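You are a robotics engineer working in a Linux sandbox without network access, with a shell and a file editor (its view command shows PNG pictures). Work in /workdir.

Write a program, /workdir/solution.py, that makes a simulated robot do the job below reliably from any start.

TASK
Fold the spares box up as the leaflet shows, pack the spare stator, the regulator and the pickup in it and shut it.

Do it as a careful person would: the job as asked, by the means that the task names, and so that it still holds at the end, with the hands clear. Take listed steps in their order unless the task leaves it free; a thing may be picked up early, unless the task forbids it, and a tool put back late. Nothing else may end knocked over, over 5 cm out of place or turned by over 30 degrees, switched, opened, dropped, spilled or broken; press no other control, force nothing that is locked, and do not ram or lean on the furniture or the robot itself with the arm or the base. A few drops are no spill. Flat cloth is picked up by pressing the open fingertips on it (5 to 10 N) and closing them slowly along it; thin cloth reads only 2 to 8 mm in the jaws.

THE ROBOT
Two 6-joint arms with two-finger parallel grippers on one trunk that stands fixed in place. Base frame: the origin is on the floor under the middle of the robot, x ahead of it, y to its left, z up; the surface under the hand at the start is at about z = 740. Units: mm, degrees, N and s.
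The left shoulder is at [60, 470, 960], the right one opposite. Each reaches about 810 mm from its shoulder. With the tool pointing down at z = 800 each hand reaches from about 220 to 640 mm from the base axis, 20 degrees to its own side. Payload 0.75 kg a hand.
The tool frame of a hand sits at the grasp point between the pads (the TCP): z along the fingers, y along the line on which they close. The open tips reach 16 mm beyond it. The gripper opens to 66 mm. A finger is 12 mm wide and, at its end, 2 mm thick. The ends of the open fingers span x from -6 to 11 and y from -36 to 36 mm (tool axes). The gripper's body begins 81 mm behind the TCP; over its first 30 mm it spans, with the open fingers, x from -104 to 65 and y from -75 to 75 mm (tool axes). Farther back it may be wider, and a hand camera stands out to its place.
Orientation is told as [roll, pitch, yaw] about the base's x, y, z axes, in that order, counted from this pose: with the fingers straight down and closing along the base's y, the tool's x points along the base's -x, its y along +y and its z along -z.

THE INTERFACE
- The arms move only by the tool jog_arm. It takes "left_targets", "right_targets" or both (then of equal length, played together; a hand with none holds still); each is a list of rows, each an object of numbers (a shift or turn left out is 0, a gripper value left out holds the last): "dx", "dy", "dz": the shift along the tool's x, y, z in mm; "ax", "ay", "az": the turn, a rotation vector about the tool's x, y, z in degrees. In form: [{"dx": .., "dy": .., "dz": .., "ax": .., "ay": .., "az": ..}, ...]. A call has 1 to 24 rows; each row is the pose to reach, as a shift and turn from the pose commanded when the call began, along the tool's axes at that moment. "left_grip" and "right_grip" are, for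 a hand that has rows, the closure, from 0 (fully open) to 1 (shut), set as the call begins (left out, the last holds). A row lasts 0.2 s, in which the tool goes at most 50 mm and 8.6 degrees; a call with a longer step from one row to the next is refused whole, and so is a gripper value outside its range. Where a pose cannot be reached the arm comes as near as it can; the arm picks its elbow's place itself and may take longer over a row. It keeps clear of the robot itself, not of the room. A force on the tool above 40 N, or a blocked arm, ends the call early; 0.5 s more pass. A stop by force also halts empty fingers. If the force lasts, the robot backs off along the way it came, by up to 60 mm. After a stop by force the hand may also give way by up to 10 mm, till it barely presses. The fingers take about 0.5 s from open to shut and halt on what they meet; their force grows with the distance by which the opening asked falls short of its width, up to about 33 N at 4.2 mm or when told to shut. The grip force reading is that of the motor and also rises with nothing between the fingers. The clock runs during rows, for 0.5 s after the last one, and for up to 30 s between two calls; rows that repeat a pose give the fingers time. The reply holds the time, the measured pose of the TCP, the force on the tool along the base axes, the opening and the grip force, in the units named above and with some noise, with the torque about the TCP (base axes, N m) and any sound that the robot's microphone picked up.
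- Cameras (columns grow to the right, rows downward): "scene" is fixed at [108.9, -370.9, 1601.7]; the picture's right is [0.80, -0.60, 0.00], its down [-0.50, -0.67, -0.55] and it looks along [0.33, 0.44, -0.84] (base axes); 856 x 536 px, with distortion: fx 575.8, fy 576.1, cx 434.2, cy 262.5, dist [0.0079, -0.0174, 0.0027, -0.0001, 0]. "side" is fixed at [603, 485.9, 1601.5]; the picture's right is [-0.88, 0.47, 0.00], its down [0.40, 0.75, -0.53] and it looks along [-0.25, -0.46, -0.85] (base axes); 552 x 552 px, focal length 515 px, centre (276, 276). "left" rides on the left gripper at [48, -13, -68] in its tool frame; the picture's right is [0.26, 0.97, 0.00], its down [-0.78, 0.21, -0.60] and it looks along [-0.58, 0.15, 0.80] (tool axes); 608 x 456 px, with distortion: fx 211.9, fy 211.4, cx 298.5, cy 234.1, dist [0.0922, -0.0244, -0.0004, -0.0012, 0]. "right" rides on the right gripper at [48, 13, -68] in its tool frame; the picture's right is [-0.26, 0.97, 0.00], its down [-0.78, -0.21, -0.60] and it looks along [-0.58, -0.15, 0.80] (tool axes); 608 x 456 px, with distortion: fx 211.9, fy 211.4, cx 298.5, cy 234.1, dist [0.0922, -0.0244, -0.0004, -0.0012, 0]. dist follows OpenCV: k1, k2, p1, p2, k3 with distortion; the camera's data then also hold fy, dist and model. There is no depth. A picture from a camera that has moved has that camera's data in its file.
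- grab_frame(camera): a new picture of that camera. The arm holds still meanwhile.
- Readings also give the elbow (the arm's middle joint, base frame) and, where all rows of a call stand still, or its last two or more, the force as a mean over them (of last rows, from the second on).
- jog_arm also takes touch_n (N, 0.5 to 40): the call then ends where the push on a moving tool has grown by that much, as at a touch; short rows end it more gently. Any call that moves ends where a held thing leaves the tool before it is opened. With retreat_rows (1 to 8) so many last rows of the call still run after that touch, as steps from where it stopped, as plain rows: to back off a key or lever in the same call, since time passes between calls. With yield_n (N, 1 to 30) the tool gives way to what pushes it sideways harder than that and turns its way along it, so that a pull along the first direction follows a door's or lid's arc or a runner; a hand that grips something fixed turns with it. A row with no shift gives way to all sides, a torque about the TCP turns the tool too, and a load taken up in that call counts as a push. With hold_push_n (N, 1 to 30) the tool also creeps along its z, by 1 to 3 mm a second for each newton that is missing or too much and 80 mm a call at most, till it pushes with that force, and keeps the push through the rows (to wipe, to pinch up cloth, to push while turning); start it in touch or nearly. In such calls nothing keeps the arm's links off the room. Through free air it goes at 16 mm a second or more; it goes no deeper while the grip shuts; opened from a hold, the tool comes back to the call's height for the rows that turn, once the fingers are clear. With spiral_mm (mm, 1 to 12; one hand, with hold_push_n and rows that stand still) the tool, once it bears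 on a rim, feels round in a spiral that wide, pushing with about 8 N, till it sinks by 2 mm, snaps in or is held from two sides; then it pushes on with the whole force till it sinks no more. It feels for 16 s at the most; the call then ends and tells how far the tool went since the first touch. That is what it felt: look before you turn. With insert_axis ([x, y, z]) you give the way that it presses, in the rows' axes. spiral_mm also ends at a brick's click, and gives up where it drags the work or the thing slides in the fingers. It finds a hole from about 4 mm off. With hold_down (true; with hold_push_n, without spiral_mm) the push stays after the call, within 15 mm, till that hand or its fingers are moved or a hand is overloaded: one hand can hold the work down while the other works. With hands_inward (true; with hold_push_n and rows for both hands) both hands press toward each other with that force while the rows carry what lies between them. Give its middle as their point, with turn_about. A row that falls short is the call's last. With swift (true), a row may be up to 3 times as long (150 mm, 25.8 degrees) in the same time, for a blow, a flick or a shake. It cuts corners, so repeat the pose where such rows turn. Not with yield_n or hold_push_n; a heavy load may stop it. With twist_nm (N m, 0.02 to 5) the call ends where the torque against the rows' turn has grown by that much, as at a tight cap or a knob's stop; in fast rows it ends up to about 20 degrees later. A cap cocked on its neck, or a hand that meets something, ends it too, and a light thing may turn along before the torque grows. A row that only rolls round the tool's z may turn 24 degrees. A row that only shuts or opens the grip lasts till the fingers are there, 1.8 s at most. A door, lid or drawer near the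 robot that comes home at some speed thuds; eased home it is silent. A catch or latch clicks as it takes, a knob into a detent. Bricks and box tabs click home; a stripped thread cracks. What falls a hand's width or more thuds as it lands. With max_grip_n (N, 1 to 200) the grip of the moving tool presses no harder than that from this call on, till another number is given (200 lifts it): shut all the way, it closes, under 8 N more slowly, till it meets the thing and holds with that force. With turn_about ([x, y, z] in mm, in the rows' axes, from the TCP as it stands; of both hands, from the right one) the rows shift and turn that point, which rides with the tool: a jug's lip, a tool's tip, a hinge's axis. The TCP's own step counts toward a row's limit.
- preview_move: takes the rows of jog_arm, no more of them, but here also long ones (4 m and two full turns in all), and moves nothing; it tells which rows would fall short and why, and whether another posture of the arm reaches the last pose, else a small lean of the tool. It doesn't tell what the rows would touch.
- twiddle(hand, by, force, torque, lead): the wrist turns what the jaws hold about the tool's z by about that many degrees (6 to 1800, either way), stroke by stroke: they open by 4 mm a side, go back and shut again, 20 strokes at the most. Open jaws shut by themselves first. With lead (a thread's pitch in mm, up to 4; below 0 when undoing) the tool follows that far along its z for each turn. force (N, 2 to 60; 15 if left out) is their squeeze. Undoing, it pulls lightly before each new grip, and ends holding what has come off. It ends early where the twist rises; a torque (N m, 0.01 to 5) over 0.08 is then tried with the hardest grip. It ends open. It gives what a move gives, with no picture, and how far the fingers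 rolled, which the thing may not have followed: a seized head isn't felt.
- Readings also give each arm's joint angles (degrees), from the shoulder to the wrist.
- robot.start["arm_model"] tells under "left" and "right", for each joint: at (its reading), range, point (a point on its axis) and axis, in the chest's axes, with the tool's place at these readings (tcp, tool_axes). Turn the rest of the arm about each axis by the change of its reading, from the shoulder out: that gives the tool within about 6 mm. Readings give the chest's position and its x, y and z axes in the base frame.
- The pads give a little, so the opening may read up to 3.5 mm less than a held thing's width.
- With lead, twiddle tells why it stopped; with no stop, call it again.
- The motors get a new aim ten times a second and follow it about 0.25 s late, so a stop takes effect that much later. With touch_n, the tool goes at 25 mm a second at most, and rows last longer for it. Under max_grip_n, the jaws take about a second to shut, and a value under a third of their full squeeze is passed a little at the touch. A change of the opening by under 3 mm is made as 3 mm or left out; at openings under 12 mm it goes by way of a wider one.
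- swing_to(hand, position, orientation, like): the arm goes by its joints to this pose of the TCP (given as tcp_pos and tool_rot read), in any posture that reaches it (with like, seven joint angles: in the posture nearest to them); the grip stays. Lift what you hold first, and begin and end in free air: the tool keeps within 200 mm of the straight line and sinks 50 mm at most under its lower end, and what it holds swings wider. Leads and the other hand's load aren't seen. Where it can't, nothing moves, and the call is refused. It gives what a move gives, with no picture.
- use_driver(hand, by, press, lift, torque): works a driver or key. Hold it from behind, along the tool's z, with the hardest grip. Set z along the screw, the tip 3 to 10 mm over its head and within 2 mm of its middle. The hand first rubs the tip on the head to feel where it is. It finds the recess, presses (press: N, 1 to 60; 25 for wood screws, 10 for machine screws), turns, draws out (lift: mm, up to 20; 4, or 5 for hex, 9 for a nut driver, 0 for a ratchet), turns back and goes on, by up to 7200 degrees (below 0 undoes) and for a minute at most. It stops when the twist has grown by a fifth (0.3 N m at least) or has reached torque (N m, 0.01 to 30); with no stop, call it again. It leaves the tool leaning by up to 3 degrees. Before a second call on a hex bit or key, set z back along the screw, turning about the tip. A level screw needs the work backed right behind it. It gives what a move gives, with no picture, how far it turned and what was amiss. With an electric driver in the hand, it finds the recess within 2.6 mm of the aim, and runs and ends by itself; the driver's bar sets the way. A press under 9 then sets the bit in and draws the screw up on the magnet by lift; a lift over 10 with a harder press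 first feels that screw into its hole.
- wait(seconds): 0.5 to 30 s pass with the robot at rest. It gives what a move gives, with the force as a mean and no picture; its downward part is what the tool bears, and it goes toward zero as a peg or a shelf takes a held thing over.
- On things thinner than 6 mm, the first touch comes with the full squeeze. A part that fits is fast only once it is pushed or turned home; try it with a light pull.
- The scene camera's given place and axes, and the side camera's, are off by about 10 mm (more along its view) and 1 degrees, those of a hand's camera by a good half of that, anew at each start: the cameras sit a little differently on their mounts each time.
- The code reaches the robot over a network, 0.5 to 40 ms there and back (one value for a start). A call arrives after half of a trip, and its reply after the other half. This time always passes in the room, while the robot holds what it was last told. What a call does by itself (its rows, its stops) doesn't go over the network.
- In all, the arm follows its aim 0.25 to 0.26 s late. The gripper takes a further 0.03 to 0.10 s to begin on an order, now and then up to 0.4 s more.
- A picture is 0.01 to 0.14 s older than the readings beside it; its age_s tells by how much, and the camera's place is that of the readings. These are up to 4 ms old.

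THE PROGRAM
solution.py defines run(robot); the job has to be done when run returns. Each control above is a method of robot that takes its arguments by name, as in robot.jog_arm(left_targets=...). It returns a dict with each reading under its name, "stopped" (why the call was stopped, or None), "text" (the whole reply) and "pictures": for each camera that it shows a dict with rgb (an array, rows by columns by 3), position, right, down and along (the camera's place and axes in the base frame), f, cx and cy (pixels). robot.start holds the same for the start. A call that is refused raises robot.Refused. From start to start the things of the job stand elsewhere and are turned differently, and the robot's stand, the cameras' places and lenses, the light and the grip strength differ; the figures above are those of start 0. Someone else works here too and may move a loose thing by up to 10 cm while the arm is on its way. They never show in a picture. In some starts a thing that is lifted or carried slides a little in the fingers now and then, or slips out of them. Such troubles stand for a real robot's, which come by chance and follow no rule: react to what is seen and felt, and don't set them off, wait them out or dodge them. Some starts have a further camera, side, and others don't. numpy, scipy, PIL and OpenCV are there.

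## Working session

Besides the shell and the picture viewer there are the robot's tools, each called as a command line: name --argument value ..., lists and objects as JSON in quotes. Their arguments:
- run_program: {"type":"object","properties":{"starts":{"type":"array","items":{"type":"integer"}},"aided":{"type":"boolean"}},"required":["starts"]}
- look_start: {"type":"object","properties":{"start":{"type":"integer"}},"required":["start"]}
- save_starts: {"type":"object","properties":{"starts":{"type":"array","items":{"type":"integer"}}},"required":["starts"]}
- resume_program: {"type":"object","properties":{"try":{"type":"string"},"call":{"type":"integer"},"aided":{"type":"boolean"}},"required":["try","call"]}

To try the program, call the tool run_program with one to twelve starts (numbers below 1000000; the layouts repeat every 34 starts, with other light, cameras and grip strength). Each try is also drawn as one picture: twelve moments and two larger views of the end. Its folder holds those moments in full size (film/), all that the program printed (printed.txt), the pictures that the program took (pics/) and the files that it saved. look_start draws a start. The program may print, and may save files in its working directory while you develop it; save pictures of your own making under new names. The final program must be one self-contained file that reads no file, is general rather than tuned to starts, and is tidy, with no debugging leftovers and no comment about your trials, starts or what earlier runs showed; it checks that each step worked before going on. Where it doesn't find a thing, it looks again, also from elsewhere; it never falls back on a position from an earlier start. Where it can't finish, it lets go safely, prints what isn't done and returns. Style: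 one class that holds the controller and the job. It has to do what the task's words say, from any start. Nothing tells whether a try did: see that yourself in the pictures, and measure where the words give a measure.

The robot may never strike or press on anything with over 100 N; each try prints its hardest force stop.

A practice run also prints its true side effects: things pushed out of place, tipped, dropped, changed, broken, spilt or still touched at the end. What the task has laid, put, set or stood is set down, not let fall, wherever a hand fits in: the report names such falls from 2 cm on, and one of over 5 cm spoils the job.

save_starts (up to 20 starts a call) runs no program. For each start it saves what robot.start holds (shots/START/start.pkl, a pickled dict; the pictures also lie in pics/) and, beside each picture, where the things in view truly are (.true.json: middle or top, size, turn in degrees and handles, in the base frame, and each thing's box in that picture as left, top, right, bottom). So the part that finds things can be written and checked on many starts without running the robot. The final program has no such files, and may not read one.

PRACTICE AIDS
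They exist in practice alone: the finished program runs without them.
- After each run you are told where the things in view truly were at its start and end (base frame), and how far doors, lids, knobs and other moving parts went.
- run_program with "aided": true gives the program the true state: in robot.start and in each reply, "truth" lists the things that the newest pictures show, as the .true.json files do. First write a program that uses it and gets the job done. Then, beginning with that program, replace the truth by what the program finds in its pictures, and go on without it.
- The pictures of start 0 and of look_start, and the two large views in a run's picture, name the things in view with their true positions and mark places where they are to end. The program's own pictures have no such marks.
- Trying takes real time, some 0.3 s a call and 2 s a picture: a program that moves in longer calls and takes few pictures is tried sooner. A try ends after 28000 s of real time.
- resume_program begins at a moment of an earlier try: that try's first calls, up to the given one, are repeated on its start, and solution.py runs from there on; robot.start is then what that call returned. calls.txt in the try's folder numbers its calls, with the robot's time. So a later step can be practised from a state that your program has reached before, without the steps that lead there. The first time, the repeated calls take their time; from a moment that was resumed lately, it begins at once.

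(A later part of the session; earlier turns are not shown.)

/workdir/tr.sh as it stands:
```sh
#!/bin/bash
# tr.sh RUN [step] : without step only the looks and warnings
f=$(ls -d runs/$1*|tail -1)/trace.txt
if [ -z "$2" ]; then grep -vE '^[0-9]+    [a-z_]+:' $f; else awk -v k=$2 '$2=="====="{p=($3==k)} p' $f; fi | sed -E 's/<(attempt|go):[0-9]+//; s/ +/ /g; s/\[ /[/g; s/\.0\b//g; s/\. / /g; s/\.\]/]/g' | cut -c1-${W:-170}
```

```bash
cd /workdir; cat dev/c_vision.py dev/cc_parts.py
```

```text
    # ------------------------------------------------------------------ model and pictures

    def setup_model(self):
        """The estimated state: each arm's and camera's errors, the box's pose and its creases."""
        spreads = {h: [1.2, 1.2, 1.2, 2.5, 2.5, 2.5, 6, 6, 6, 0.5, 0.5, 0.5] for h in self.HANDS}
        spreads.update({c: [12, 12, 12, 0.9, 0.9, 0.9] for c in self.fixed_cameras})
        spreads["box"] = [30, 30, 0.05, 0.02, 0.02, 8]
        spreads["creases"] = [0.05] * len(self.CREASES)
        ends = np.cumsum([len(s) for s in spreads.values()])
        self.slot = {k: np.arange(e - len(s), e) for (k, s), e in zip(spreads.items(), ends)}
        self.slot.update(zip(self.CREASES, self.slot["creases"]), place=self.slot["box"][[0, 1, 5]])
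        self.state = np.zeros(ends[-1])
        self.cov = np.diag(np.concatenate(list(spreads.values())) ** 2)
        self.state[self.slot["box"][2]] = self.TABLE
        self.faces, marks = {}, []
        for index, (name, panel) in enumerate(self.PANELS.items()):
            corners = np.array(panel[3], float)
            faces = [(0, 0, 1, self.CARD), (0, 0, -1, 0)]
            for a, b in zip(corners, np.roll(corners, -1, 0)):
                length = np.linalg.norm(b - a)
                t = (b - a) / length
                faces.append((t[1], -t[0], 0, t[1] * a[0] - t[0] * a[1]))
                if length > 9:
                    for s in np.linspace(3, length - 3, max(2, int(length / 5))):
                        marks += [(index, *(a + t * s), z, *t, 0) for z in (0, self.CARD)]
            self.faces[name] = np.array(faces, float)
        self.marks = np.array(marks)

    def box_frame(self, state=None):
        box = (self.state if state is None else state)[self.slot["box"]]
        return box[:3].copy(), self.turn([0, 0, box[5]]) @ self.turn([box[3], box[4], 0])

    def panel_frames(self, state=None):
        """For each panel the shift and turn from the flat blank's coordinates to the base frame."""
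        state = self.state if state is None else state
        frames = {"floor": self.box_frame(state)}
        for name in self.CREASES:
            parent, point, axis, _ = self.PANELS[name]
            p, R = frames[parent]
            fold = self.turn(np.r_[axis, 0] * state[self.slot[name]])
            point = np.r_[point, self.CARD / 2]
            frames[name] = p + R @ (point - fold @ point), R @ fold
        return frames

    def place_marks(self, marks, state):
        frames = list(self.panel_frames(state).values())
        index = marks[:, 0].astype(int)
        p, R = np.array([f[0] for f in frames])[index], np.array([f[1] for f in frames])[index]
        return p + np.einsum("nij,nj->ni", R, marks[:, 1:4]), np.einsum("nij,nj->ni", R, marks[:, 4:7])

    def camera_mount(self, hand, picture):
        R = self.read_pose(hand)[1]
        axes = np.array([picture["right"], picture["down"], picture["along"]]).T
        return np.array([47.5, -12.7 if hand == "left" else 12.7, -68.0]), R.T @ axes

    def prepare(self, camera, picture):
        """Adds to a picture the arm's posture and the channels in which the card stands out."""
        view = dict(picture, camera=camera)
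        view["axes"] = np.array([picture["right"], picture["down"], picture["along"]], float).T
        if camera in self.HANDS:
            view["q"] = self.joints(camera)
        rgb = cv2.GaussianBlur(picture["rgb"].astype(np.float32), (0, 0), 0.7)
        light, spread = rgb.mean(2), np.ptp(rgb, axis=2) / (rgb.mean(2) + 1)
        pale = (spread < 0.25) & (light < 250)
        white = np.median(rgb[pale & (light >= np.percentile(light[pale], 80))], axis=0)
        view["colour"] = rgb = rgb / np.maximum(white, 0.8 * np.percentile(light, 98) * white / white.mean())
        view["light"] = rgb.mean(2)
        view["warm"] = warm = (rgb[..., 0] - rgb[..., 2]) / (rgb.sum(2) + 0.12)
        view["kind"] = np.select([(warm > 0.08) & (view["light"] > 0.1), warm < -0.1,
                                  (np.abs(warm) < 0.06) & (view["light"] > 0.42)], [1, -1, 0], 2).astype(np.int8)
        return view

    def grab(self, camera):
        return self.prepare(camera, self.robot.grab_frame(camera=camera)["pictures"][camera])

    def camera_pose(self, view, state=None, jitter=np.zeros(6)):
        """Where the camera of a view truly was."""
        errors = (self.state if state is None else state)[self.slot[view["camera"]]]
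        if view["camera"] not in self.HANDS:
            return view["position"] + errors[:3], self.turn(errors[3:]) @ view["axes"]
        shift, axes = self.mount[view["camera"]]
        R = view["axes"] @ axes.T
        p, R = self.corrected(view["camera"], (view["position"] - R @ shift, R), view["q"], errors[:6])
        R = self.turn(jitter[3:]) @ R
        return p + jitter[:3] + R @ (shift + errors[6:9]), R @ self.turn(errors[9:]) @ axes

    @staticmethod
    def project(view, eye, points):
        c = (points - eye[0]) @ eye[1]
        depth = np.maximum(c[..., 2], 1e-3)
        x, y = c[..., 0] / depth, c[..., 1] / depth
        k1, k2, p1, p2, k3 = view.get("dist", np.zeros(5))
        r = np.minimum(x * x + y * y, 3.5)
        g = 1 + r * (k1 + r * (k2 + r * k3))
        return np.stack([view["f"] * (x * g + 2 * p1 * x * y + p2 * (r + 2 * x * x)) + view["cx"] - 0.5,
                         view.get("fy", view["f"]) * (y * g + p1 * (r + 2 * y * y) + 2 * p2 * x * y)
                         + view["cy"] - 0.5], -1)

    @staticmethod
    def rays(view, eye, pixels):
        K = np.array([[view["f"], 0, view["cx"] - 0.5], [0, view.get("fy", view["f"]), view["cy"] - 0.5], [0, 0, 1]])
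        flat = cv2.undistortPoints(np.asarray(pixels, float).reshape(-1, 1, 2), K,
                                   np.asarray(view.get("dist", np.zeros(5)), float))[:, 0]
        return np.c_[flat, np.ones(len(flat))] @ eye[1].T

    @staticmethod
    def sample(image, pixels, outside=0.0):
        return map_coordinates(image, [pixels[..., 1], pixels[..., 0]], order=1, cval=outside)

    def cast(self, frames, origin, rays):
        """What each ray meets first: 1 for plain card, -1 for its blue outside, 0 for nothing; and how far off."""
        label, nearest = np.zeros(len(rays)), np.full(len(rays), np.inf)
        for name, (p, R) in frames.items():
            faces = self.faces[name]
            normals = faces[:, :3] @ R.T
            slope = rays @ normals.T + 1e-12
            t = (faces[:, 3] - normals @ (origin - p)) / slope
            entry = np.where(slope < 0, t, -np.inf)
            near = entry.max(1)
            hit = (near < np.where(slope > 0, t, np.inf).min(1)) & (near > 0) & (near < nearest)
            nearest[hit] = near[hit]
            label[hit] = np.where(entry[hit].argmax(1) == 1, -1, 1)
        return label, nearest

    def find_edges(self, view, state, jitter, reach):
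        """Matches the model's visible colour edges to the picture, searching up to reach mm to both sides."""
        eye = self.camera_pose(view, state, jitter)
        points, tangents = self.place_marks(self.marks, state)
        pixel = self.project(view, eye, points)
        depth = (points - eye[0]) @ eye[1][:, 2]
        along = self.project(view, eye, points + tangents) - pixel
        size = np.linalg.norm(along, axis=1) + 1e-9
        keep = (depth > 25) & np.all((pixel > 4) & (pixel < np.array(view["warm"].shape[::-1]) - 5), 1)
        keep &= size * depth / view["f"] > 0.15
        index = np.flatnonzero(keep)
        pixel, depth = pixel[index], depth[index]
        normal = along[index, ::-1] * (1, -1) / size[index, None]
        if not len(index):
            return index, pixel, normal, depth, 0
        probes = pixel[:, None] + normal[:, None] * np.array([-3, -0.3, 0.3, 3])[:, None]
        label, far = self.cast(self.panel_frames(state), eye[0], self.rays(view, eye, probes))
        label, far = label.reshape(-1, 4), far.reshape(-1, 4)
        keep = (label[:, 0] == label[:, 1]) & (label[:, 2] == label[:, 3]) & (label[:, 1] != label[:, 2])
        keep &= far[:, 1:3].min(1) > depth - 4
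        index, pixel, normal, depth, label = index[keep], pixel[keep], normal[keep], depth[keep], label[keep]
        if not len(index):
            return index, pixel, normal, depth, 0
        limit = np.clip(reach * view["f"] / depth, 2.5, 45)[:, None]
        steps = np.arange(-np.ceil(limit.max()) - 3, np.ceil(limit.max()) + 3.1, 0.5)
        line = pixel[:, None] + normal[:, None] * steps[:, None]
        warm, light = self.sample(view["warm"], line), self.sample(view["light"], line)
        plausible = {1: (warm > 0.07) & (light > 0.1), 0: (np.abs(warm) < 0.08) & (light > 0.42), -1: warm < -0.09}
        before, after = (sum((label[:, k] == key)[:, None] & mask for key, mask in plausible.items()) for k in (1, 2))
        rise = (warm[:, 8:-4] + warm[:, 10:-2] - warm[:, 2:-10] - warm[:, 4:-8]) / 2
        steps = steps[6:-6]
        score = rise * np.sign(label[:, 2] - label[:, 1])[:, None]
        gated = score * before[:, :-12] * after[:, 12:] * (np.abs(steps) <= limit) * (1 - 0.4 * np.abs(steps) / limit)
        best = gated.argmax(1)
        peak = score[np.arange(len(best)), best][:, None]
        weight = np.clip(score - 0.6 * peak, 0, None) * (np.abs(np.arange(len(steps)) - best[:, None]) < 6)
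        shift = (weight * steps).sum(1) / (weight.sum(1) + 1e-9)
        found = gated.max(1) > 0.025
        open_to_view = (light[:, len(light[0]) // 2 - 6] > 0.25) | (light[:, len(light[0]) // 2 + 6] > 0.25) | found
        return (index[found], (pixel + normal * shift[:, None])[found], normal[found], depth[found],
                int(open_to_view.sum()))

    def fit(self, views, reaches=(12, 8, 5, 3, 2, 1.5), guess=None):
        """Refines the state on the views. Returns it with its covariance and the edges that agree."""
        n = len(self.state)
        jitters = np.tile([0.7, 0.7, 0.7, 0.25, 0.25, 0.25], len(views))
        prior = np.zeros((n + len(jitters),) * 2)
        prior[:n, :n] = np.linalg.inv(self.cov)
        prior[n:, n:] = np.diag(jitters ** -2.0)
        mean = np.r_[self.state, 0 * jitters]
        x = np.r_[self.state if guess is None else guess, 0 * jitters]
        for reach in reaches:
            terms = []
            for k, view in enumerate(views):
                own = np.arange(n + 6 * k, n + 6 * k + 6)
                index, target, normal, depth, seen = self.find_edges(view, x[:n], x[own], reach)
                terms.append((view, own, self.marks[index], target, normal, depth, seen))
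            agree = np.zeros(len(self.PANELS))
            for repeat in range(2):
                info, pull = prior.copy(), prior @ (mean - x)
                for view, own, marks, target, normal, depth, _ in terms:
                    if len(marks) < 6:
                        continue
                    eye, points = self.camera_pose(view, x[:n], x[own]), self.place_marks(marks, x[:n])[0]
                    miss = np.sum((self.project(view, eye, points) - target) * normal, 1)
                    J = np.zeros((len(miss), len(x)))
                    for j in np.r_[self.slot[view["camera"]], own, self.slot["box"], self.slot["creases"]]:
                        y = x.copy()
                        y[j] += 0.05
                        if self.slot["box"][0] <= j < n:
                            moved = self.project(view, eye, self.place_marks(marks, y[:n])[0])
                        else:
                            moved = self.project(view, self.camera_pose(view, y[:n], y[own]), points)
                        J[:, j] = (np.sum((moved - target) * normal, 1) - miss) / 0.05
                    pixels_per_mm = view["f"] / depth
                    scale = np.maximum(0.7, 0.3 * reach * pixels_per_mm)
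                    weight = 1 / (1 + (miss / scale) ** 2) ** 2 / (1.0 + pixels_per_mm ** 2)
                    info += J.T @ (J * weight[:, None])
                    pull -= J.T @ (weight * miss)
                    if repeat:
                        np.add.at(agree, marks[np.abs(miss) < np.maximum(1, pixels_per_mm), 0].astype(int), 1)
                x = x + np.linalg.solve(info, pull)
        return {"state": x[:n], "cov": np.linalg.inv(info)[:n, :n], "agree": dict(zip(self.PANELS, agree)),
                "count": agree.sum(), "share": agree.sum() / max(1, sum(t[-1] for t in terms))}

    def scan(self, views, states):
        """For each of some states, the area in square centimetres over which the views show its colours."""
        poses = [self.panel_frames(state) for state in states]
        moving = [n for n in self.PANELS if any(not np.allclose(f[n][1], poses[0][n][1])
                                                or not np.allclose(f[n][0], poses[0][n][0]) for f in poses)]
        corners = np.array([f[n][0] + f[n][1] @ (*c, 1.5) for f in poses for n in moving for c in self.PANELS[n][3]])
        scores = np.zeros(len(states))
        for view in views:
            eye = self.camera_pose(view)
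            ahead = corners[(corners - eye[0]) @ eye[1][:, 2] > 20]
            if len(ahead) < 3:
                continue
            pixels, size = self.project(view, eye, ahead), np.array(view["kind"].shape[::-1]) - 1
            low, high = np.clip(pixels.min(0), 0, size).astype(int), np.clip(pixels.max(0), 0, size).astype(int)
            step = int(np.sqrt(np.prod(high - low) / 2500)) + 1
            grid = np.mgrid[low[0]:high[0]:step, low[1]:high[1]:step].reshape(2, -1).T
            kind = view["kind"][grid[:, 1], grid[:, 0]]
            grid, kind = grid[kind != 2], kind[kind != 2]
            if len(grid) < 20:
                continue
            rays = self.rays(view, eye, grid)
            behind, limit = self.cast({n: f for n, f in poses[0].items() if n not in moving}, eye[0], rays)
            area = (step * np.median((ahead - eye[0]) @ eye[1][:, 2]) / view["f"] / 10) ** 2
            for k, frames in enumerate(poses):
                label, far = self.cast({n: frames[n] for n in moving}, eye[0], rays)
                scores[k] += area * np.sum(np.where(far < limit, label, behind) == kind)
        return scores

    def varied(self, slots, values):
        """Copies of the state with other values in some slots."""
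        states = np.tile(self.state, (len(values), 1))
        states[:, np.atleast_1d(slots)] = np.reshape(values, (len(values), -1))
        return states

    def accept(self, result):
        self.state, self.cov = result["state"], result["cov"]

    def loosen(self, slots, spreads):
        """Forgets what was known about some of the state, down to the given spreads."""
        slots = np.atleast_1d(slots)
        self.cov[slots, :] = self.cov[:, slots] = 0
        self.cov[slots, slots] = np.square(spreads)

    def table_map(self, view, xs, ys, height=0.0):
        """Pixels of a grid of points over the table."""
        points = np.stack(np.broadcast_arrays(xs[None], ys[:, None], self.TABLE + height), -1)
        return self.project(view, self.camera_pose(view), points)

    def search_box(self, views, yaws):
        """Finds the box anywhere on the table by its outline. Returns its x, y and yaw."""
        xs, ys = np.arange(-200, 1100, 5.0), np.arange(-750, 900, 5.0)
        votes = []
        for view in views:
            pixels = self.table_map(view, xs, ys)
            warm, light = self.sample(view["warm"], pixels), self.sample(view["light"], pixels)
            card = (warm > 0.1) & (light > 0.2) | (warm < -0.2)
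            votes.append(np.float32(card) - ((np.abs(warm) < 0.06) & (light > 0.5)))
        eyes, best = [self.camera_pose(view)[0] for view in views], (-np.inf,)
        for state in self.varied(self.slot["box"][5], yaws):
            frames, total = self.panel_frames(state), 0
            for eye, vote in zip(eyes, votes):
                shape, height = np.zeros((151, 151), np.uint8), eye[2] - self.TABLE
                for name, (p, R) in frames.items():
                    rays = p + np.array(self.PANELS[name][3]) @ R[:, :2].T - eye
                    corners = eye + rays * height / np.maximum(-rays[:, 2:], 0.7 * height) - frames["floor"][0]
                    cv2.fillConvexPoly(shape, np.round((corners[:, :2] / 5 + 75) * 16).astype(np.int32), 1, shift=4)
                template = 2.0 * shape - cv2.dilate(shape, np.ones((11, 11), np.uint8))
                total = total + cv2.matchTemplate(vote, template.astype(np.float32), cv2.TM_CCORR)
            _, score, _, (i, j) = cv2.minMaxLoc(total)
            best = max(best, (score, xs[i + 75], ys[j + 75], state[self.slot["box"][5]]))
        return np.array(best[1:])

    def fingertip_pixels(self, view):
        """The corners of the two open fingertips nearest to the camera, in its picture."""
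        hand = view["camera"]
        dark = cv2.morphologyEx((view["light"] < 0.3).astype(np.uint8), cv2.MORPH_OPEN, np.ones((2, 2), np.uint8))
        labels = cv2.connectedComponents(dark)[1]
        found = []
        for side in (-1, 1):
            tip, behind = self.project(view, self.mount[hand], np.array([[6, 33 * side, 16.0], [6, 46 * side, -12]]))
            x, y = behind.astype(int)
            patch = labels[y - 10:y + 25, x - 15:x + 15]
            if not patch.any():
                return None
            pixels = np.argwhere(labels == np.bincount(patch[patch > 0]).argmax())[:, ::-1]
            pixels = pixels[np.linalg.norm(pixels - tip, axis=1) < 70]
            if len(pixels) < 100:
                return None
            outward = (tip - behind) / np.linalg.norm(tip - behind) + (0, -0.9)
            found.append(pixels[np.argsort(pixels @ outward)[-2:]].mean(0))
        return np.array(found)

    def calibrate_mount(self, view):
        """Sets the camera's place on the hand from the open fingertips that it shows."""
        hand, pixels = view["camera"], self.fingertip_pixels(view)
        if pixels is None:
            return False
        half = self.reading[hand + "_width"] / 2 + 1
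        tips = np.array([[7.5, -half, self.TIP], [7.5, half, self.TIP]])
        slots, (shift, axes) = self.slot[hand][6:], self.mount[hand]

        def predict(errors):
            return self.project(view, (shift + errors[:3], self.turn(errors[3:]) @ axes), tips).ravel()

        state = self.state
        for _ in range(4):
            J = np.zeros((4, len(state)))
            J[:, slots] = np.array([predict(state[slots] + d) - predict(state[slots]) for d in np.eye(6) * 0.1]).T * 10
            miss = pixels.ravel() - predict(state[slots]) + J @ (state - self.state)
            spread = J @ self.cov @ J.T + np.eye(4)
            gain = self.cov @ J.T @ np.linalg.inv(spread)
            state = self.state + gain @ miss
        if miss @ np.linalg.solve(spread, miss) > 30:
            return False
        self.state, self.cov = state, self.cov - gain @ J @ self.cov
        return True


    # ------------------------------------------------------------------ seeing the parts and the table

    @classmethod
    def solids(cls, part):
        """A part as upright prisms, lowest first: outline, foot, top, and the colours of sides and top."""
        def block(x, y, width, depth):
            return np.array([(-1, -1), (1, -1), (1, 1), (-1, 1)]) * (width / 2, depth / 2) + (x, y)

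        def disc(radius):
            return radius * np.array([cls.turn([0, 0, a])[:2, 0] for a in range(0, 360, 15)])

        if part == "stator":
            return [(disc(39), 2, 20, 0.25, 0.25), (disc(27), 20, 21, 0.13, 0.13),
                    (disc(16), 21, 22, 0.35, 0.35), (disc(12), 22, 22, 0.2, 0.2)]
        if part == "regulator":
            return ([(block(0, 5, 56, 44), 0, 8, 0.55, 0.45), (block(0, -23, 23, 12), 1, 15, 0.15, 0.15)]
                    + [(block(8.2 * k, 5.5, 2.5, 45), 8, 22, 0.5, 0.5) for k in range(-3, 4)]
                    + [(block(8.2 * k, 5.5, 2.8, 45), 22, 22, 1.0, 1.0) for k in range(-3, 4)])
        brass = (0.62, 0.55, 0.15)
        return [(block(0, 0, 52, 18), 0, 2, brass, brass), (block(0, 0, 24, 22), 2, 21, 0.15, 0.15)]

    def clear_map(self, view, xs, ys, height):
        """A view's colours over a grid on the table, and where the view is clear of its own fingers."""
        pixels = self.table_map(view, xs, ys, height).astype(np.float32)
        valid = np.all((pixels > 1) & (pixels < np.array(view["light"].shape[::-1]) - 2), -1)
        if view["camera"] in self.HANDS:
            eye = self.camera_pose(view)
            points = np.stack(np.broadcast_arrays(xs[None], ys[:, None], self.TABLE + height), -1)
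            rays = (points - eye[0]) @ eye[1]
            valid &= np.linalg.norm(rays[..., :2], axis=-1) < 1.8 * rays[..., 2]
            rays = rays @ self.mount[view["camera"]][1].T
            valid &= rays[..., 0] > -0.42 * rays[..., 2]
        return cv2.remap(view["colour"].astype(np.float32), pixels[..., 0], pixels[..., 1], cv2.INTER_LINEAR), valid

    def draw_part(self, part, yaw, eye, ground, half):
        """A part as a camera at eye, counted from the part's foot, maps it on the table in millimetres."""
        image = np.tile(np.float32(ground), (4 * half + 1, 4 * half + 1, 1))
        for outline, foot, top, *colours in self.solids(part):
            outline = outline @ self.turn([0, 0, yaw])[:2, :2].T
            low, high = (eye[:2] + (outline - eye[:2]) * (eye[2] - 12) / (eye[2] - z) for z in (foot, top))
            for corners, colour in zip((np.r_[low, high], high), colours):
                hull = cv2.convexHull(np.round((corners + half) * 32).astype(np.int32))
                cv2.fillConvexPoly(image, hull, np.broadcast_to(colour, 3).tolist(), shift=4)
        return cv2.GaussianBlur(image, (0, 0), 1.2 + eye[2] / 200)[::2, ::2]

    def match_part(self, view, part, spot, reach):
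        """The likeness, x, y and yaw of a part that lies within reach of a spot."""
        half = self.PARTS[part]["radius"] + 12
        grid = np.arange(-half - reach, half + reach + 1.0)
        image, valid = self.clear_map(view, spot[0] + grid, spot[1] + grid, 12)
        if valid[reach:-reach, reach:-reach].mean() < 0.8:
            return 0.0, *spot[:2], 0.0
        ground = np.median(image[valid & (image.mean(2) >= np.median(image[valid].mean(1)))], axis=0)
        image[~valid] = ground
        eye = self.camera_pose(view)[0]

        def match(yaw, x, y):
            template = self.draw_part(part, yaw, eye - (x, y, self.TABLE), ground, half)
            _, score, _, (i, j) = cv2.minMaxLoc(cv2.matchTemplate(image, template, cv2.TM_CCOEFF_NORMED))
            return score, spot[0] + i - reach, spot[1] + j - reach, yaw

        best = max(match(yaw, *spot[:2]) for yaw in range(0, self.PARTS[part]["period"], 10))
        return max(match(best[3] + turn, *best[1:3]) for turn in range(-6, 7, 2))

    def spot_parts(self, views):
        """Finds the parts among the dark spots of some views. Returns for each the likeness, x, y and yaw."""
        xs, ys = np.arange(180, 720, 2.0), np.arange(-600, 350, 2.0)
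        found = {part: [(0.0, 0.0, 0.0, 0.0)] for part in self.PARTS}
        for view in views:
            image, valid = self.clear_map(view, xs, ys, 12)
            dark = valid & (image.max(2) < 0.33) & (np.ptp(image, axis=2) < 0.13)
            dark = cv2.morphologyEx(dark.astype(np.uint8), cv2.MORPH_OPEN, np.ones((3, 3), np.uint8))
            _, _, stats, centres = cv2.connectedComponentsWithStats(dark)
            for area, (i, j) in zip(4 * stats[1:, cv2.CC_STAT_AREA], centres[1:]):
                for part, facts in self.PARTS.items():
                    if facts["dark"][0] < area < facts["dark"][1]:
                        found[part].append(self.match_part(view, part, (xs[0] + 2 * i, ys[0] + 2 * j), 30))
        choices = itertools.product(*(sorted(matches)[-5:] + matches[:1] for matches in found.values()))
        apart = (c for c in choices if all(np.hypot(a[1] - b[1], a[2] - b[2]) > 45 or not a[0] * b[0]
                                           for a, b in itertools.combinations(c, 2)))
        return dict(zip(self.PARTS, max(apart, key=lambda choice: sum(match[0] ** 2 for match in choice))))

    def map_table(self, views):
        """Finds the table's near edge, and the spots at the right where a part can be set aside."""
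        xs, ys = np.arange(120, 660, 2.0), np.arange(-460, 60, 2.0)
        maps = [self.clear_map(view, xs, ys, 0) for view in views]
        white = np.any([valid & (np.ptp(image, axis=2) < 0.16 * image.mean(2)) & (image.mean(2) > 0.4)
                        for image, valid in maps], 0)
        blank = np.zeros(white.shape, np.uint8)
        for name, (p, R) in self.panel_frames().items():
            corners = (p + np.array(self.PANELS[name][3]) @ R[:, :2].T)[:, :2] - (xs[0], ys[0])
            cv2.fillConvexPoly(blank, np.round(corners / 2).astype(np.int32), 1)
        bare = (cv2.dilate(blank, np.ones((21, 21), np.uint8)) == 0) & (ys > -310)[:, None]
        steps = np.zeros((2, len(xs) - 8))
        for image, valid in maps:
            near, far, both = image[:, :-8], image[:, 8:], (valid & bare)[:, :-8] & (valid & bare)[:, 8:]
            lows = np.min([image[:, k:k - 8].mean(2) for k in range(8)], 0)
            change = np.maximum(np.abs(far - near).max(2), far.mean(2) - lows) / (far.mean(2) + 0.05)
            steps += [((change > 0.13) & both).sum(0), both.sum(0)]
        stepped = (steps[0] > 0.75 * steps[1]) & (steps[1] > 20) & (xs[4:-4] < 360)
        self.edge = xs[:-8][stepped].max(initial=150) + 2
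        inside = cv2.distanceTransform(np.uint8(np.pad(white & (xs > self.edge), 1)), cv2.DIST_L2, 3)[1:-1, 1:-1] * 2
        spots = [(x, y, inside[j, i]) for i, x in enumerate(xs) for j, y in enumerate(ys) if i % 5 == j % 5 == 0
                 and x > 290 and y < -245 and np.hypot(x - 60, y + 470) < 565]
        spots = np.array(spots)
        self.vacant = spots[spots[:, 2] >= min(48, np.percentile(spots[:, 2], 90)), :2]
```

```bash
cd /workdir; cat dev/x_dev.py dev/g0.py mont.py util.py pr.sh; ls runs | tail -12; df -h /workdir | tail -1
```

```text
import pickle, os, time, sys, builtins
FILM=(); CAMS=('scene',); PATIENCE=4
def print(*a,**k):
    builtins.print(*a,**k)
    if 'file' not in k: builtins.print('>>',*a,file=open('trace.txt','a'))
np.set_printoptions(precision=1,suppress=True,linewidth=220)
class Spy:
    def __init__(s,robot): s.r=robot; s.start=robot.start; s.Refused=robot.Refused; s.n=0; s.log=[]; s.truth={}; s.job=None
    def __getattr__(s,name):
        f=getattr(s.r,name)
        def g(**kw):
            r=f(**kw); s.n+=1
            for t in r.get('truth') or []: s.truth[t['name'].replace('spares box ','')]=dict(t,call=s.n)
            s.log.append((s.n,name,kw,{k:v for k,v in r.items() if k not in('pictures','truth','text')},dict(s.job.command) if s.job else None))
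            if r.get('stopped') or 'short' in r['text'] or 'sound' in r['text'] or 'heard' in r['text']:
                s.job.log('   #',[l[:170] for l in r['text'].split('\n') if not l.startswith(('left_','right_','time','left joints','right joints','chest'))])
            return r
        return g
TN={'side-':'left side','side+':'right side','front ear-':'left front ear','front ear+':'right front ear','back ear-':'left back ear','back ear+':'right back ear','front':'front wall','top':'wall top','inner':'inner wall','back':'back wall','lid':'lid','wing-':'left lid wing','wing+':'right lid wing','flap':'lid flap'}
class Dev(SparesBoxJob):
    def __init__(s,robot,ck=None):
        spy=Spy(robot)
        if ck:
            d=pickle.load(open(ck,'rb'))
            if isinstance(d,tuple): d={'job':d[2],'n':d[0][-1][0],'truth':d[1][-1][4]}
            s.__dict__.update(d['job']); s.robot=spy; spy.n=d['n']; spy.truth=d['truth']; s.note({k:v for k,v in robot.start.items() if k!='pictures'})
        else: super().__init__(spy)
        spy.job=s; s.views=[]
    def ck(s,name):
        pickle.dump({'job':{k:v for k,v in s.__dict__.items() if k not in('robot','views')},'n':s.robot.n,'truth':s.robot.truth},open(f'ck_{name}.pkl','wb'))
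    def grab(s,cam):
        v=super().grab(cam)
        w={k:x for k,x in v.items() if k not in('colour','light','warm','kind')}; w['rgb']=cv2.imencode('.png',w['rgb'])[1]
        s.views.append((s.robot.n,w,s.state.copy(),s.cov.copy(),{k:dict(x) for k,x in s.robot.truth.items()},{h:s.reading[h+'_width'] for h in s.HANDS}))
        return v
    def dump(s): pickle.dump((s.robot.log,s.views,{k:v for k,v in s.__dict__.items() if k not in('robot','views')}),open('log.pkl','wb'))
    def T(s,*cams,tag=''):
        for c in cams or ('scene',): s.grab(c)
        t=s.robot.truth; b=t.get('spares box',{})
        print('T',s.robot.n,tag,'box',b.get('centre'),b.get('yaw'),b.get('tilt'),' '.join(f"{k}={t[v]['now']:.0f}{'' if t[v]['call']>s.robot.n-len(cams or [1]) else '?'}" for k,v in TN.items() if v in t and abs(t[v]['now'])>.5 and s.changed(k,t[v]['now'])))
    def changed(s,k,a):
        d=s.__dict__.setdefault('shown',{}); c=abs(d.get(k,0)-a)>1.5
        if c: d[k]=a
        return c
    def H(s,h,tag='',side=0):
        print('H',s.robot.n,tag,h,'tip',s.tip(h,side),'miss',s.level_frame()[1].T@s.miss(h),'F',s.level_frame()[1].T@s.reading[h+'_contact_force'],'w',s.reading[h+'_width'])
    def log(s,*a):
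        with open('trace.txt','a') as f: print(s.robot.n,*a,file=f)
    def where(s):
        f=sys._getframe(2); o=[]
        while f and len(o)<2:
            if f.f_code.co_name not in('move','drive','grip','send','travel','look','measure','<lambda>'): o.append(f'{f.f_code.co_name}:{f.f_lineno}')
            f=f.f_back
        return '<'.join(o)
    def tru(s,ks):
        t=s.robot.truth; return ' '.join(f"{k}={s.angle(k):.0f}/{t[TN[k]]['now']:.0f}" if TN[k] in t else f"{k}={s.angle(k):.0f}" for k in ks)
    def fit(s,*a,**k):
        r=super().fit(*a,**k); s.last=(int(r['count']),round(r['share'],2)); return r
    def measure(s,views,creases,shifted):
        ok=super().measure(views,creases,shifted); b=s.robot.truth.get('spares box',{})
        s.log('L',s.where(),'' if ok else 'FAILED',len(views),*s.last,s.place(),b.get('centre',[0,0])[:2],b.get('yaw'),s.tru(creases))
        return ok
    def move(s,paths,*a,**k):
        super().move(paths,*a,**k); w=s.where()
        if w.split(':')[0] in('rise','approach'): return
        A=s.level_frame()[1].T
        for h in paths: s.log('  ',w,h[0],'tip',s.tip(h),'miss',A@s.miss(h),'F',(A@s.reading[h+'_contact_force']).round(),'w',s.reading[h+'_width'])
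        if w.split(':')[0] in FILM:
            for c in CAMS: s.grab(c)
            t=s.robot.truth; b=t.get('spares box',{})
            s.log('     T',b.get('centre'),b.get('yaw'),b.get('tilt'),' '.join(f"{k}={t[v]['now']:.0f}" for k,v in TN.items() if v in t and s.changed(k,t[v]['now'])))
    def part_truth(s,k,m):
        c=s.robot.truth.get({'stator':'spare stator'}.get(k,k))
        if not c: return f'{k} {m[0]:.2f} {np.array(m[1:])}'
        p=max(s.PARTS[k]['period'],2)
        return f"{k} {m[0]:.2f} {np.array(m[1:3]).round()} err {m[1]-c['centre'][0]:.0f},{m[2]-c['centre'][1]:.0f},{(m[3]-c['yaw']+p/2)%p-p/2:.0f} tilt {c['tilt']}"
    def spot_parts(s,views):
        r=super().spot_parts(views); s.log('S',' | '.join(s.part_truth(k,m) for k,m in r.items())); return r
    def match_part(s,view,part,spot,reach):
        m=super().match_part(view,part,spot,reach)
        if reach==40: s.log('P',s.part_truth(part,m))
        return m
    def map_table(s,v):
        super().map_table(v); s.log('edge',s.edge,'vacant',len(s.vacant),s.vacant.min(0),s.vacant.max(0))
    def calibrate_mount(s,v):
        r=super().calibrate_mount(v); s.log('mount',r,s.state[s.slot[v['camera']][6:]]); return r
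    def let_go(s):
        s.log('LETGO',sys.exc_info()[1]); s.failures=s.__dict__.get('failures',0)+1
        if s.failures>PATIENCE: raise SystemError('enough')
        super().let_go()
    def go(s,first=0,last=99):
        try:
            for k,step in enumerate(s.steps()):
                if first<=k<=last:
                    s.ck(str(k)); s.log('=====',k,step[0],step[2:],s.reading['time_s'],time.strftime('%M:%S')); s.attempt(*step)
            s.ck('end'); print('DONE',s.robot.n)
        except (s.Unfinished,SystemError) as e: print('GAVE UP',k,e,s.robot.n)
        finally: s.dump()

    def shape(s,h,q):
        p,R,_,pts=s.forward(h,q); w=s.reading[h+'_width']/2
        B=[((-37,-75,-100),(15,75,-73)),((45,-25,-110),(65,25,-72)),((-104,-30,-140),(-60,30,-93)),((-60,-35,-165),(50,35,-100)),((-28,-30,-225),(28,30,-165))]
        for g in (1,-1):
            for (x0,x1,y0,y1,z0,z1) in ((-6,10,0,7,2,16),(-15,16,0,15,-18,2),(-25,20,2,26,-45,-18),(-30,20,4,36,-73,-45)):
                a,b=sorted((g*(w+y0),g*(w+y1))); B.append(((x0,a,z0),(x1,b,z1)))
        B=np.array(B,float); t=np.stack(np.meshgrid(*[np.linspace(0,1,4)]*3),-1).reshape(-1,3)
        P=(B[:,0,None]+t*(B[:,1]-B[:,0])[:,None]).reshape(-1,3)@R.T+p
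        return p,R,B,P,pts
    def clear(s,courses):
        out={}
        n=len(next(iter(courses.values())))
        for k in sorted({*range(0,n,2),n-1}):
            S={h:s.shape(h,(courses[h][k] if h in courses else s.joints(h))+s.offsets(h)) for h in s.HANDS}
            for h in s.HANDS:
                p,R,B,P,pts=S[h]; L=(S[s.other(h)][3]-p)@R
                d=np.maximum(B[:,0,None]-L,L-B[:,1,None]); d=np.where(d.max(2)>0,np.linalg.norm(np.maximum(d,0),axis=2),d.max(2))
                out['hands']=min(out.get('hands',999),d.min())
                if h in courses:
                    out['plat']=min(out.get('plat',999),np.maximum(P[:,0]-179,P[:,2]-848).min())
                    body=P[:320]; out['table']=min(out.get('table',999),body[:,2].min()-740-10)
                    for nme,(fp,fR) in s.panel_frames().items():
                        F=s.faces[nme]; out['card']=min(out.get('card',999),(((body-fp)@fR)@F[:,:3].T-F[:,3]).max(1).min())
                    out['joint']=min(out.get('joint',999),3*np.min(np.minimum(courses[h][k]-s.links[h]['limits'][:,0],s.links[h]['limits'][:,1]-courses[h][k])))
        return {k:round(v) for k,v in out.items() if v<10}
    def drive(s,courses,*a,**k):
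        c={k:v for k,v in s.clear(courses).items() if k!='card' or s.__dict__.get('cardwarn')}
        if c: s.log('   !',s.where(),list(courses),c)
        return super().drive(courses,*a,**k)
def run(robot):
    Dev(robot).go()
import sys,cv2,numpy as np,glob,os
def mont(files,out,cols=3,w=600,crop=None):
    ims=[]
    for f in files:
        im=cv2.imread(f)
        if crop: im=im[crop[1]:crop[3],crop[0]:crop[2]]
        im=cv2.resize(im,(w,int(im.shape[0]*w/im.shape[1])),interpolation=cv2.INTER_CUBIC if w>im.shape[1] else cv2.INTER_AREA)
        cv2.putText(im,os.path.basename(f)[:-4],(5,22),0,.7,(0,0,255),2); ims.append(im)
    rows=[]
    for j in range(0,len(ims),cols):
        r=ims[j:j+cols]; H=max(i.shape[0] for i in r)
        r=[np.vstack([i,np.zeros((H-i.shape[0],w,3),np.uint8)]) for i in r]
        while len(r)<cols: r.append(np.zeros((H,w,3),np.uint8))
        rows.append(np.hstack(r))
    cv2.imwrite(out,np.vstack(rows))
if __name__=='__main__':
    a=sys.argv[1:]; cols=3;w=600;crop=None
    while a[0].startswith('-'):
        if a[0]=='-c': cols=int(a[1])
        if a[0]=='-w': w=int(a[1])
        if a[0]=='-k': crop=[int(x) for x in a[1].split(',')]
        a=a[2:]
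    mont(a,'m.png',cols,w,crop)
import pickle,json,numpy as np,cv2,glob
from scipy.spatial.transform import Rotation as Rot
np.set_printoptions(precision=2,suppress=True,linewidth=200)
def load_start(i):
    s=pickle.load(open(f'/workdir/shots/{i}/start.pkl','rb'))
    T={}
    for f in glob.glob(f'/workdir/shots/{i}/pics/*.true.json'):
        for t in json.load(open(f))['things']: T[t['name']]=t
    return s,T
def load_pic(f):
    p=json.load(open(f[:-4]+'.json')); p['rgb']=cv2.imread(f)[:,:,::-1].copy()
    for k in ('position','right','down','along'): p[k]=np.array(p[k])
    return p
def proj(p,X):
    R=np.array([p['right'],p['down'],p['along']]); c=(X-p['position'])@R.T
    x,y=c[...,0]/c[...,2],c[...,1]/c[...,2]
    k1,k2,p1,p2,k3=p.get('dist',np.zeros(5)); r=x*x+y*y; g=1+k1*r+k2*r*r+k3*r**3
    return np.stack([p['f']*(x*g+2*p1*x*y+p2*(r+2*x*x))+p['cx'],p.get('fy',p['f'])*(y*g+p1*(r+2*y*y)+2*p2*x*y)+p['cy']],-1)
def box_pose(T):
    b=T['spares box']; c=np.array(b['centre']); a=np.radians(b['yaw'])
    if 'spares box lid' in T and 'spares box front wall' in T:
        d=np.array(T['spares box lid']['centre'])-T['spares box front wall']['centre']; a=np.arctan2(d[1],d[0])-np.pi/2
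    return c,a
#!/bin/bash
d=${1:-$(ls -d runs/*|tail -1)}
sed -E 's/ (side[+-]|front ear[+-]|back ear[+-]|front)=(8[89]|9[01])\??//g; s/ (top=80|inner=99)\??//g' $d/printed.txt | cut -c1-170
039_start5
040_start5
041_start5
042_start5
043_start5
044_start5
045_start5
046_start0
046_start17
046_start5
047_start5
048_start5
/dev/vda        252G  3.7G   78G   5% /
```

```bash
cd /workdir; W=200 ./tr.sh 048_start5 | head -30; W=200 ./tr.sh 048_start5 11 | head -90; ls runs/048_start5/pics | head -50
```

```text
321 ===== 11 roll the front wall over and lock it () 449 43:24
328 L hold:881<fold_front:1399 2 286 0.67 [381.6 24.9 2.9] [378, 26] 4 
337 L start_flap:924<fold_front:1404 2 68 0.45 [382.8 22.6 3.4] [380, 25] 4 
348 L fold_front:1405 4 555 0.66 [383.6 23.7 3.2] [380, 25] 4 front=17/12 top=1/13
354 T [380, 25, 741] 4 0 side-=80 side+=83 front ear-=86 front ear+=86 back ear-=89 back ear+=88 front=12 top=13
356 T [380, 26, 741] 4 0 
358 T [381, 26, 741] 4 0 front ear+=88 front=81 top=24 inner=6
360 T [381, 26, 741] 4 0 front ear-=88 front=85 top=21
362 T [381, 26, 741] 4 0 front ear-=108 front ear+=120 front=93 top=33 inner=10
364 T [381, 26, 741] 4 0 front ear-=106 front ear+=113 top=56 inner=12
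366 T [381, 26, 741] 4 0 front ear+=111 top=44 inner=44
368 T [381, 26, 741] 4 0 front ear-=89 front ear+=89 front=86 top=35 inner=26
370 T [381, 26, 741] 4 0 front ear-=92 front ear+=91 top=47 inner=36
372 T [381, 26, 741] 4 0 side-=84 front ear-=94 front ear+=94 front=91 inner=68
374 T [381, 26, 741] 4 0 inner=83
376 T [381, 26, 741] 4 0 side+=86 front ear-=89 front ear+=89 front=88 inner=99
380 ! lock_front:1090<fold_front:1410 ['right'] {'hands': -1}
381 ! lock_front:1090<fold_front:1410 ['right'] {'hands': 7}
382 ! lock_front:1090<fold_front:1410 ['right'] {'hands': -1}
383 ! lock_front:1090<fold_front:1410 ['right'] {'hands': 7}
384 ! lock_front:1090<fold_front:1410 ['right'] {'hands': -1}
385 ! lock_front:1090<fold_front:1410 ['right'] {'hands': 7}
386 ! lock_front:1090<fold_front:1410 ['right'] {'hands': -1}
387 ! lock_front:1090<fold_front:1410 ['right'] {'hands': 7}
388 ! lock_front:1090<fold_front:1410 ['right'] {'hands': -4}
389 ! lock_front:1090<fold_front:1410 ['right'] {'hands': 3}
390 ! lock_front:1090<fold_front:1410 ['right'] {'hands': -4}
391 ! lock_front:1090<fold_front:1410 ['right'] {'hands': 4}
392 ! lock_front:1090<fold_front:1410 ['right'] {'hands': -4}
393 ! lock_front:1091<fold_front:1410 ['right'] {'hands': 3}
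321 ===== 11 roll the front wall over and lock it () 449 43:24
328 L hold:881<fold_front:1399 2 286 0.67 [381.6 24.9 2.9] [378, 26] 4 
329 touch_down:856<hold:882 l tip [-1.1 44.6 11.4] miss [1 0.4 0.5] F [-0 -2 2] w 0
330 touch_down:859<hold:882 l tip [-0.3 44.9 3.7] miss [0.2 0.2 0.3] F [-4 3 7] w 0
331 bear:869<hold:883 l tip [0 44.7 3.5] miss [-0.4 0.2 0.1] F [-4 4 19] w 0
332 bear:869<fold_front:1403 l tip [0.1 44.9 3.5] miss [-0.2 -0.1 -0 ] F [-2 6 27] w 0
337 L start_flap:924<fold_front:1404 2 68 0.45 [382.8 22.6 3.4] [380, 25] 4 
338 touch_down:856<start_flap:925 r tip [0.1 -155.8 12.3] miss [-0.2 0.1 1 ] F [1 0 2] w 65.9
339 touch_down:859<start_flap:925 r tip [-1.5 -159.4 3 ] miss [1.4 3.8 2.3] F [-1 -0 6] w 65.9
340 start_flap:928<fold_front:1404 r tip [-4.2 -149.2 3.9] miss [4.1 -1.4 -0.5] F [-4 -18 10] w 66.1
341 start_flap:932<fold_front:1404 r tip [-4 -149.1 3.9] miss [3.9 -1.5 -0.5] F [-4 -18 5] w 66.1
343 start_flap:935<fold_front:1404 r tip [-11.4 -93.3 87.2] miss [11.3 -8 7.7] F [-2 -5 1] w 65.9
344 start_flap:937<fold_front:1404 r tip [-0.4 -153.8 98.9] miss [0.3 -1.8 -0.8] F [3 4 -2] w 65.9
348 L fold_front:1405 4 555 0.66 [383.6 23.7 3.2] [380, 25] 4 front=17/12 top=1/13
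349 bear:869<fold_front:1408 l tip [-1.4 46.3 3.5] miss [-0.1 0.3 -0.1] F [-3 1 20] w 0
353 roll_front:1058<fold_front:1409 r tip [0.1 -192.4 18 ] miss [-0.1 0.4 -0.1] F [-2 -2 1] w 0
354 T [380, 25, 741] 4 0 side-=80 side+=83 front ear-=86 front ear+=86 back ear-=89 back ear+=88 front=12 top=13
355 roll_front:1059<fold_front:1409 r tip [-2.8 -175.8 17.6] miss [2.8 -0.2 0.3] F [-6 -8 4] w 0
356 T [380, 26, 741] 4 0 
357 roll_front:1062<fold_front:1409 r tip [-2 -76.1 82.8] miss [2 -2.9 -0.8] F [-2 -5 2] w 0
358 T [381, 26, 741] 4 0 front ear+=88 front=81 top=24 inner=6
359 roll_front:1064<fold_front:1409 r tip [-2.5 -88.9 69.8] miss [2.5 -5.5 -0.7] F [0 0 1] w 39.8
360 T [381, 26, 741] 4 0 front ear-=88 front=85 top=21
361 arc:1068<roll_front:1072 r tip [-2.8 -70.1 64.6] miss [2.8 -1.5 0.2] F [-2 -7 2] w 39.4
362 T [381, 26, 741] 4 0 front ear-=108 front ear+=120 front=93 top=33 inner=10
363 arc:1068<roll_front:1074 r tip [-2.1 -64.7 56.2] miss [2.1 -0.9 -2.6] F [-4 -5 8] w 40.3
364 T [381, 26, 741] 4 0 front ear-=106 front ear+=113 top=56 inner=12
365 arc:1068<roll_front:1075 r tip [-1.6 -62.9 48.3] miss [1.6 -3.5 -15 ] F [-9 -9 24] w 40.2
366 T [381, 26, 741] 4 0 front ear+=111 top=44 inner=44
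367 arc:1068<roll_front:1078 r tip [-0.7 -73.5 62.2] miss [0.7 0.6 0.3] F [2 3 -0] w 40
368 T [381, 26, 741] 4 0 front ear-=89 front ear+=89 front=86 top=35 inner=26
369 arc:1068<roll_front:1074 r tip [-0.4 -68 53.3] miss [0.3 -0.5 0.3] F [-4 -2 5] w 40.5
370 T [381, 26, 741] 4 0 front ear-=92 front ear+=91 top=47 inner=36
371 arc:1068<roll_front:1075 r tip [-0.7 -66.3 37.6] miss [0.6 -3.2 -4.3] F [-1 2 10] w 41
372 T [381, 26, 741] 4 0 side-=84 front ear-=94 front ear+=94 front=91 inner=68
373 arc:1068<roll_front:1081 r tip [0.8 -67.2 30.5] miss [-0.8 -1.6 -4.4] F [-1 2 14] w 41.4
374 T [381, 26, 741] 4 0 inner=83
375 roll_front:1082<fold_front:1409 r tip [2 -67.7 22.7] miss [-2.1 -4.2 -6.8] F [-3 -1 8] w 40.6
376 T [381, 26, 741] 4 0 side+=86 front ear-=89 front ear+=89 front=88 inner=99
378 lock_front:1090<fold_front:1410 r tip [1.6 -73.3 21.9] miss [-1.7 3.4 -3.9] F [1 1 4] w 9.4
379 lock_front:1090<fold_front:1410 r tip [1.9 -72.2 21.9] miss [-2 2.2 -3.9] F [3 3 2] w 12.6
380 lock_front:1090<fold_front:1410 r tip [1.7 -74.1 20.6] miss [-1.8 4.2 -2.6] F [-5 -6 8] w 8.3
380 ! lock_front:1090<fold_front:1410 ['right'] {'hands': -1}
381 lock_front:1090<fold_front:1410 r tip [1.8 -74.7 20 ] miss [-1.9 4.7 -2 ] F [-7 -9 7] w 8.8
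381 ! lock_front:1090<fold_front:1410 ['right'] {'hands': 7}
382 lock_front:1090<fold_front:1410 r tip [1.8 -73.6 19.5] miss [-1.9 3.6 -1.5] F [3 5 -0] w 9.4
382 ! lock_front:1090<fold_front:1410 ['right'] {'hands': -1}
383 lock_front:1090<fold_front:1410 r tip [1.8 -74.6 18.4] miss [-1.9 4.6 -0.4] F [-6 -8 5] w 8.8
383 ! lock_front:1090<fold_front:1410 ['right'] {'hands': 7}
384 lock_front:1090<fold_front:1410 r tip [1.9 -73.9 17.8] miss [-2 3.9 0.2] F [5 4 0] w 9.3
384 ! lock_front:1090<fold_front:1410 ['right'] {'hands': -1}
385 lock_front:1090<fold_front:1410 r tip [1.8 -74.6 17 ] miss [-1.9 4.7 1 ] F [-3 -6 2] w 8.8
385 ! lock_front:1090<fold_front:1410 ['right'] {'hands': 7}
386 lock_front:1090<fold_front:1410 r tip [2 -73.7 16.4] miss [-2.1 3.8 1.6] F [6 5 -2] w 9.4
386 ! lock_front:1090<fold_front:1410 ['right'] {'hands': -1}
387 lock_front:1090<fold_front:1410 r tip [1.3 -74.8 16 ] miss [-1.4 4.9 2 ] F [-3 -6 2] w 8.8
387 ! lock_front:1090<fold_front:1410 ['right'] {'hands': 7}
388 lock_front:1090<fold_front:1410 r tip [1.5 -72.3 16 ] miss [-1.6 2.3 2 ] F [5 5 -2] w 13.3
388 ! lock_front:1090<fold_front:1410 ['right'] {'hands': -4}
389 lock_front:1090<fold_front:1410 r tip [1.4 -75.3 15.5] miss [-1.5 5.3 2.6] F [-6 -11 2] w 9.1
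389 ! lock_front:1090<fold_front:1410 ['right'] {'hands': 3}
390 lock_front:1090<fold_front:1410 r tip [1.5 -72.4 16 ] miss [-1.5 2.4 2 ] F [5 5 -2] w 13.3
390 ! lock_front:1090<fold_front:1410 ['right'] {'hands': -4}
391 lock_front:1090<fold_front:1410 r tip [1.3 -75.1 15.3] miss [-1.4 5.2 2.8] F [-5 -12 2] w 9.1
391 ! lock_front:1090<fold_front:1410 ['right'] {'hands': 4}
392 lock_front:1090<fold_front:1410 r tip [1.7 -72.1 16 ] miss [-1.8 2.1 2 ] F [6 8 -7] w 13.3
392 ! lock_front:1090<fold_front:1410 ['right'] {'hands': -4}
393 lock_front:1090<fold_front:1410 r tip [1.3 -75.6 14.7] miss [-1.3 5.7 3.4] F [-6 -10 1] w 9.3
393 ! lock_front:1091<fold_front:1410 ['right'] {'hands': 3}
394 lock_front:1091<fold_front:1410 r tip [1.2 -74.7 14.7] miss [-1.3 3.7 3.3] F [4 5 -2] w 8.3
>> Trying to roll the front wall over and lock it: the tabs haven't clicked.
396 LETGO None
>> GAVE UP 11 enough 396
362_side.json
362_side.png
368_left.json
368_left.png
369_scene.json
369_scene.png
377_left.json
377_left.png
378_right.json
378_right.png
387_left.json
387_left.png
388_right.json
388_right.png
389_scene.json
389_scene.png
390_side.json
390_side.png
396_left.json
396_left.png
398_left.json
398_left.png
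400_left.json
400_left.png
402_left.json
402_left.png
404_left.json
404_left.png
406_left.json
406_left.png
408_left.json
408_left.png
410_left.json
410_left.png
412_left.json
412_left.png
415_left.json
415_left.png
417_left.json
417_left.png
419_left.json
419_left.png
```

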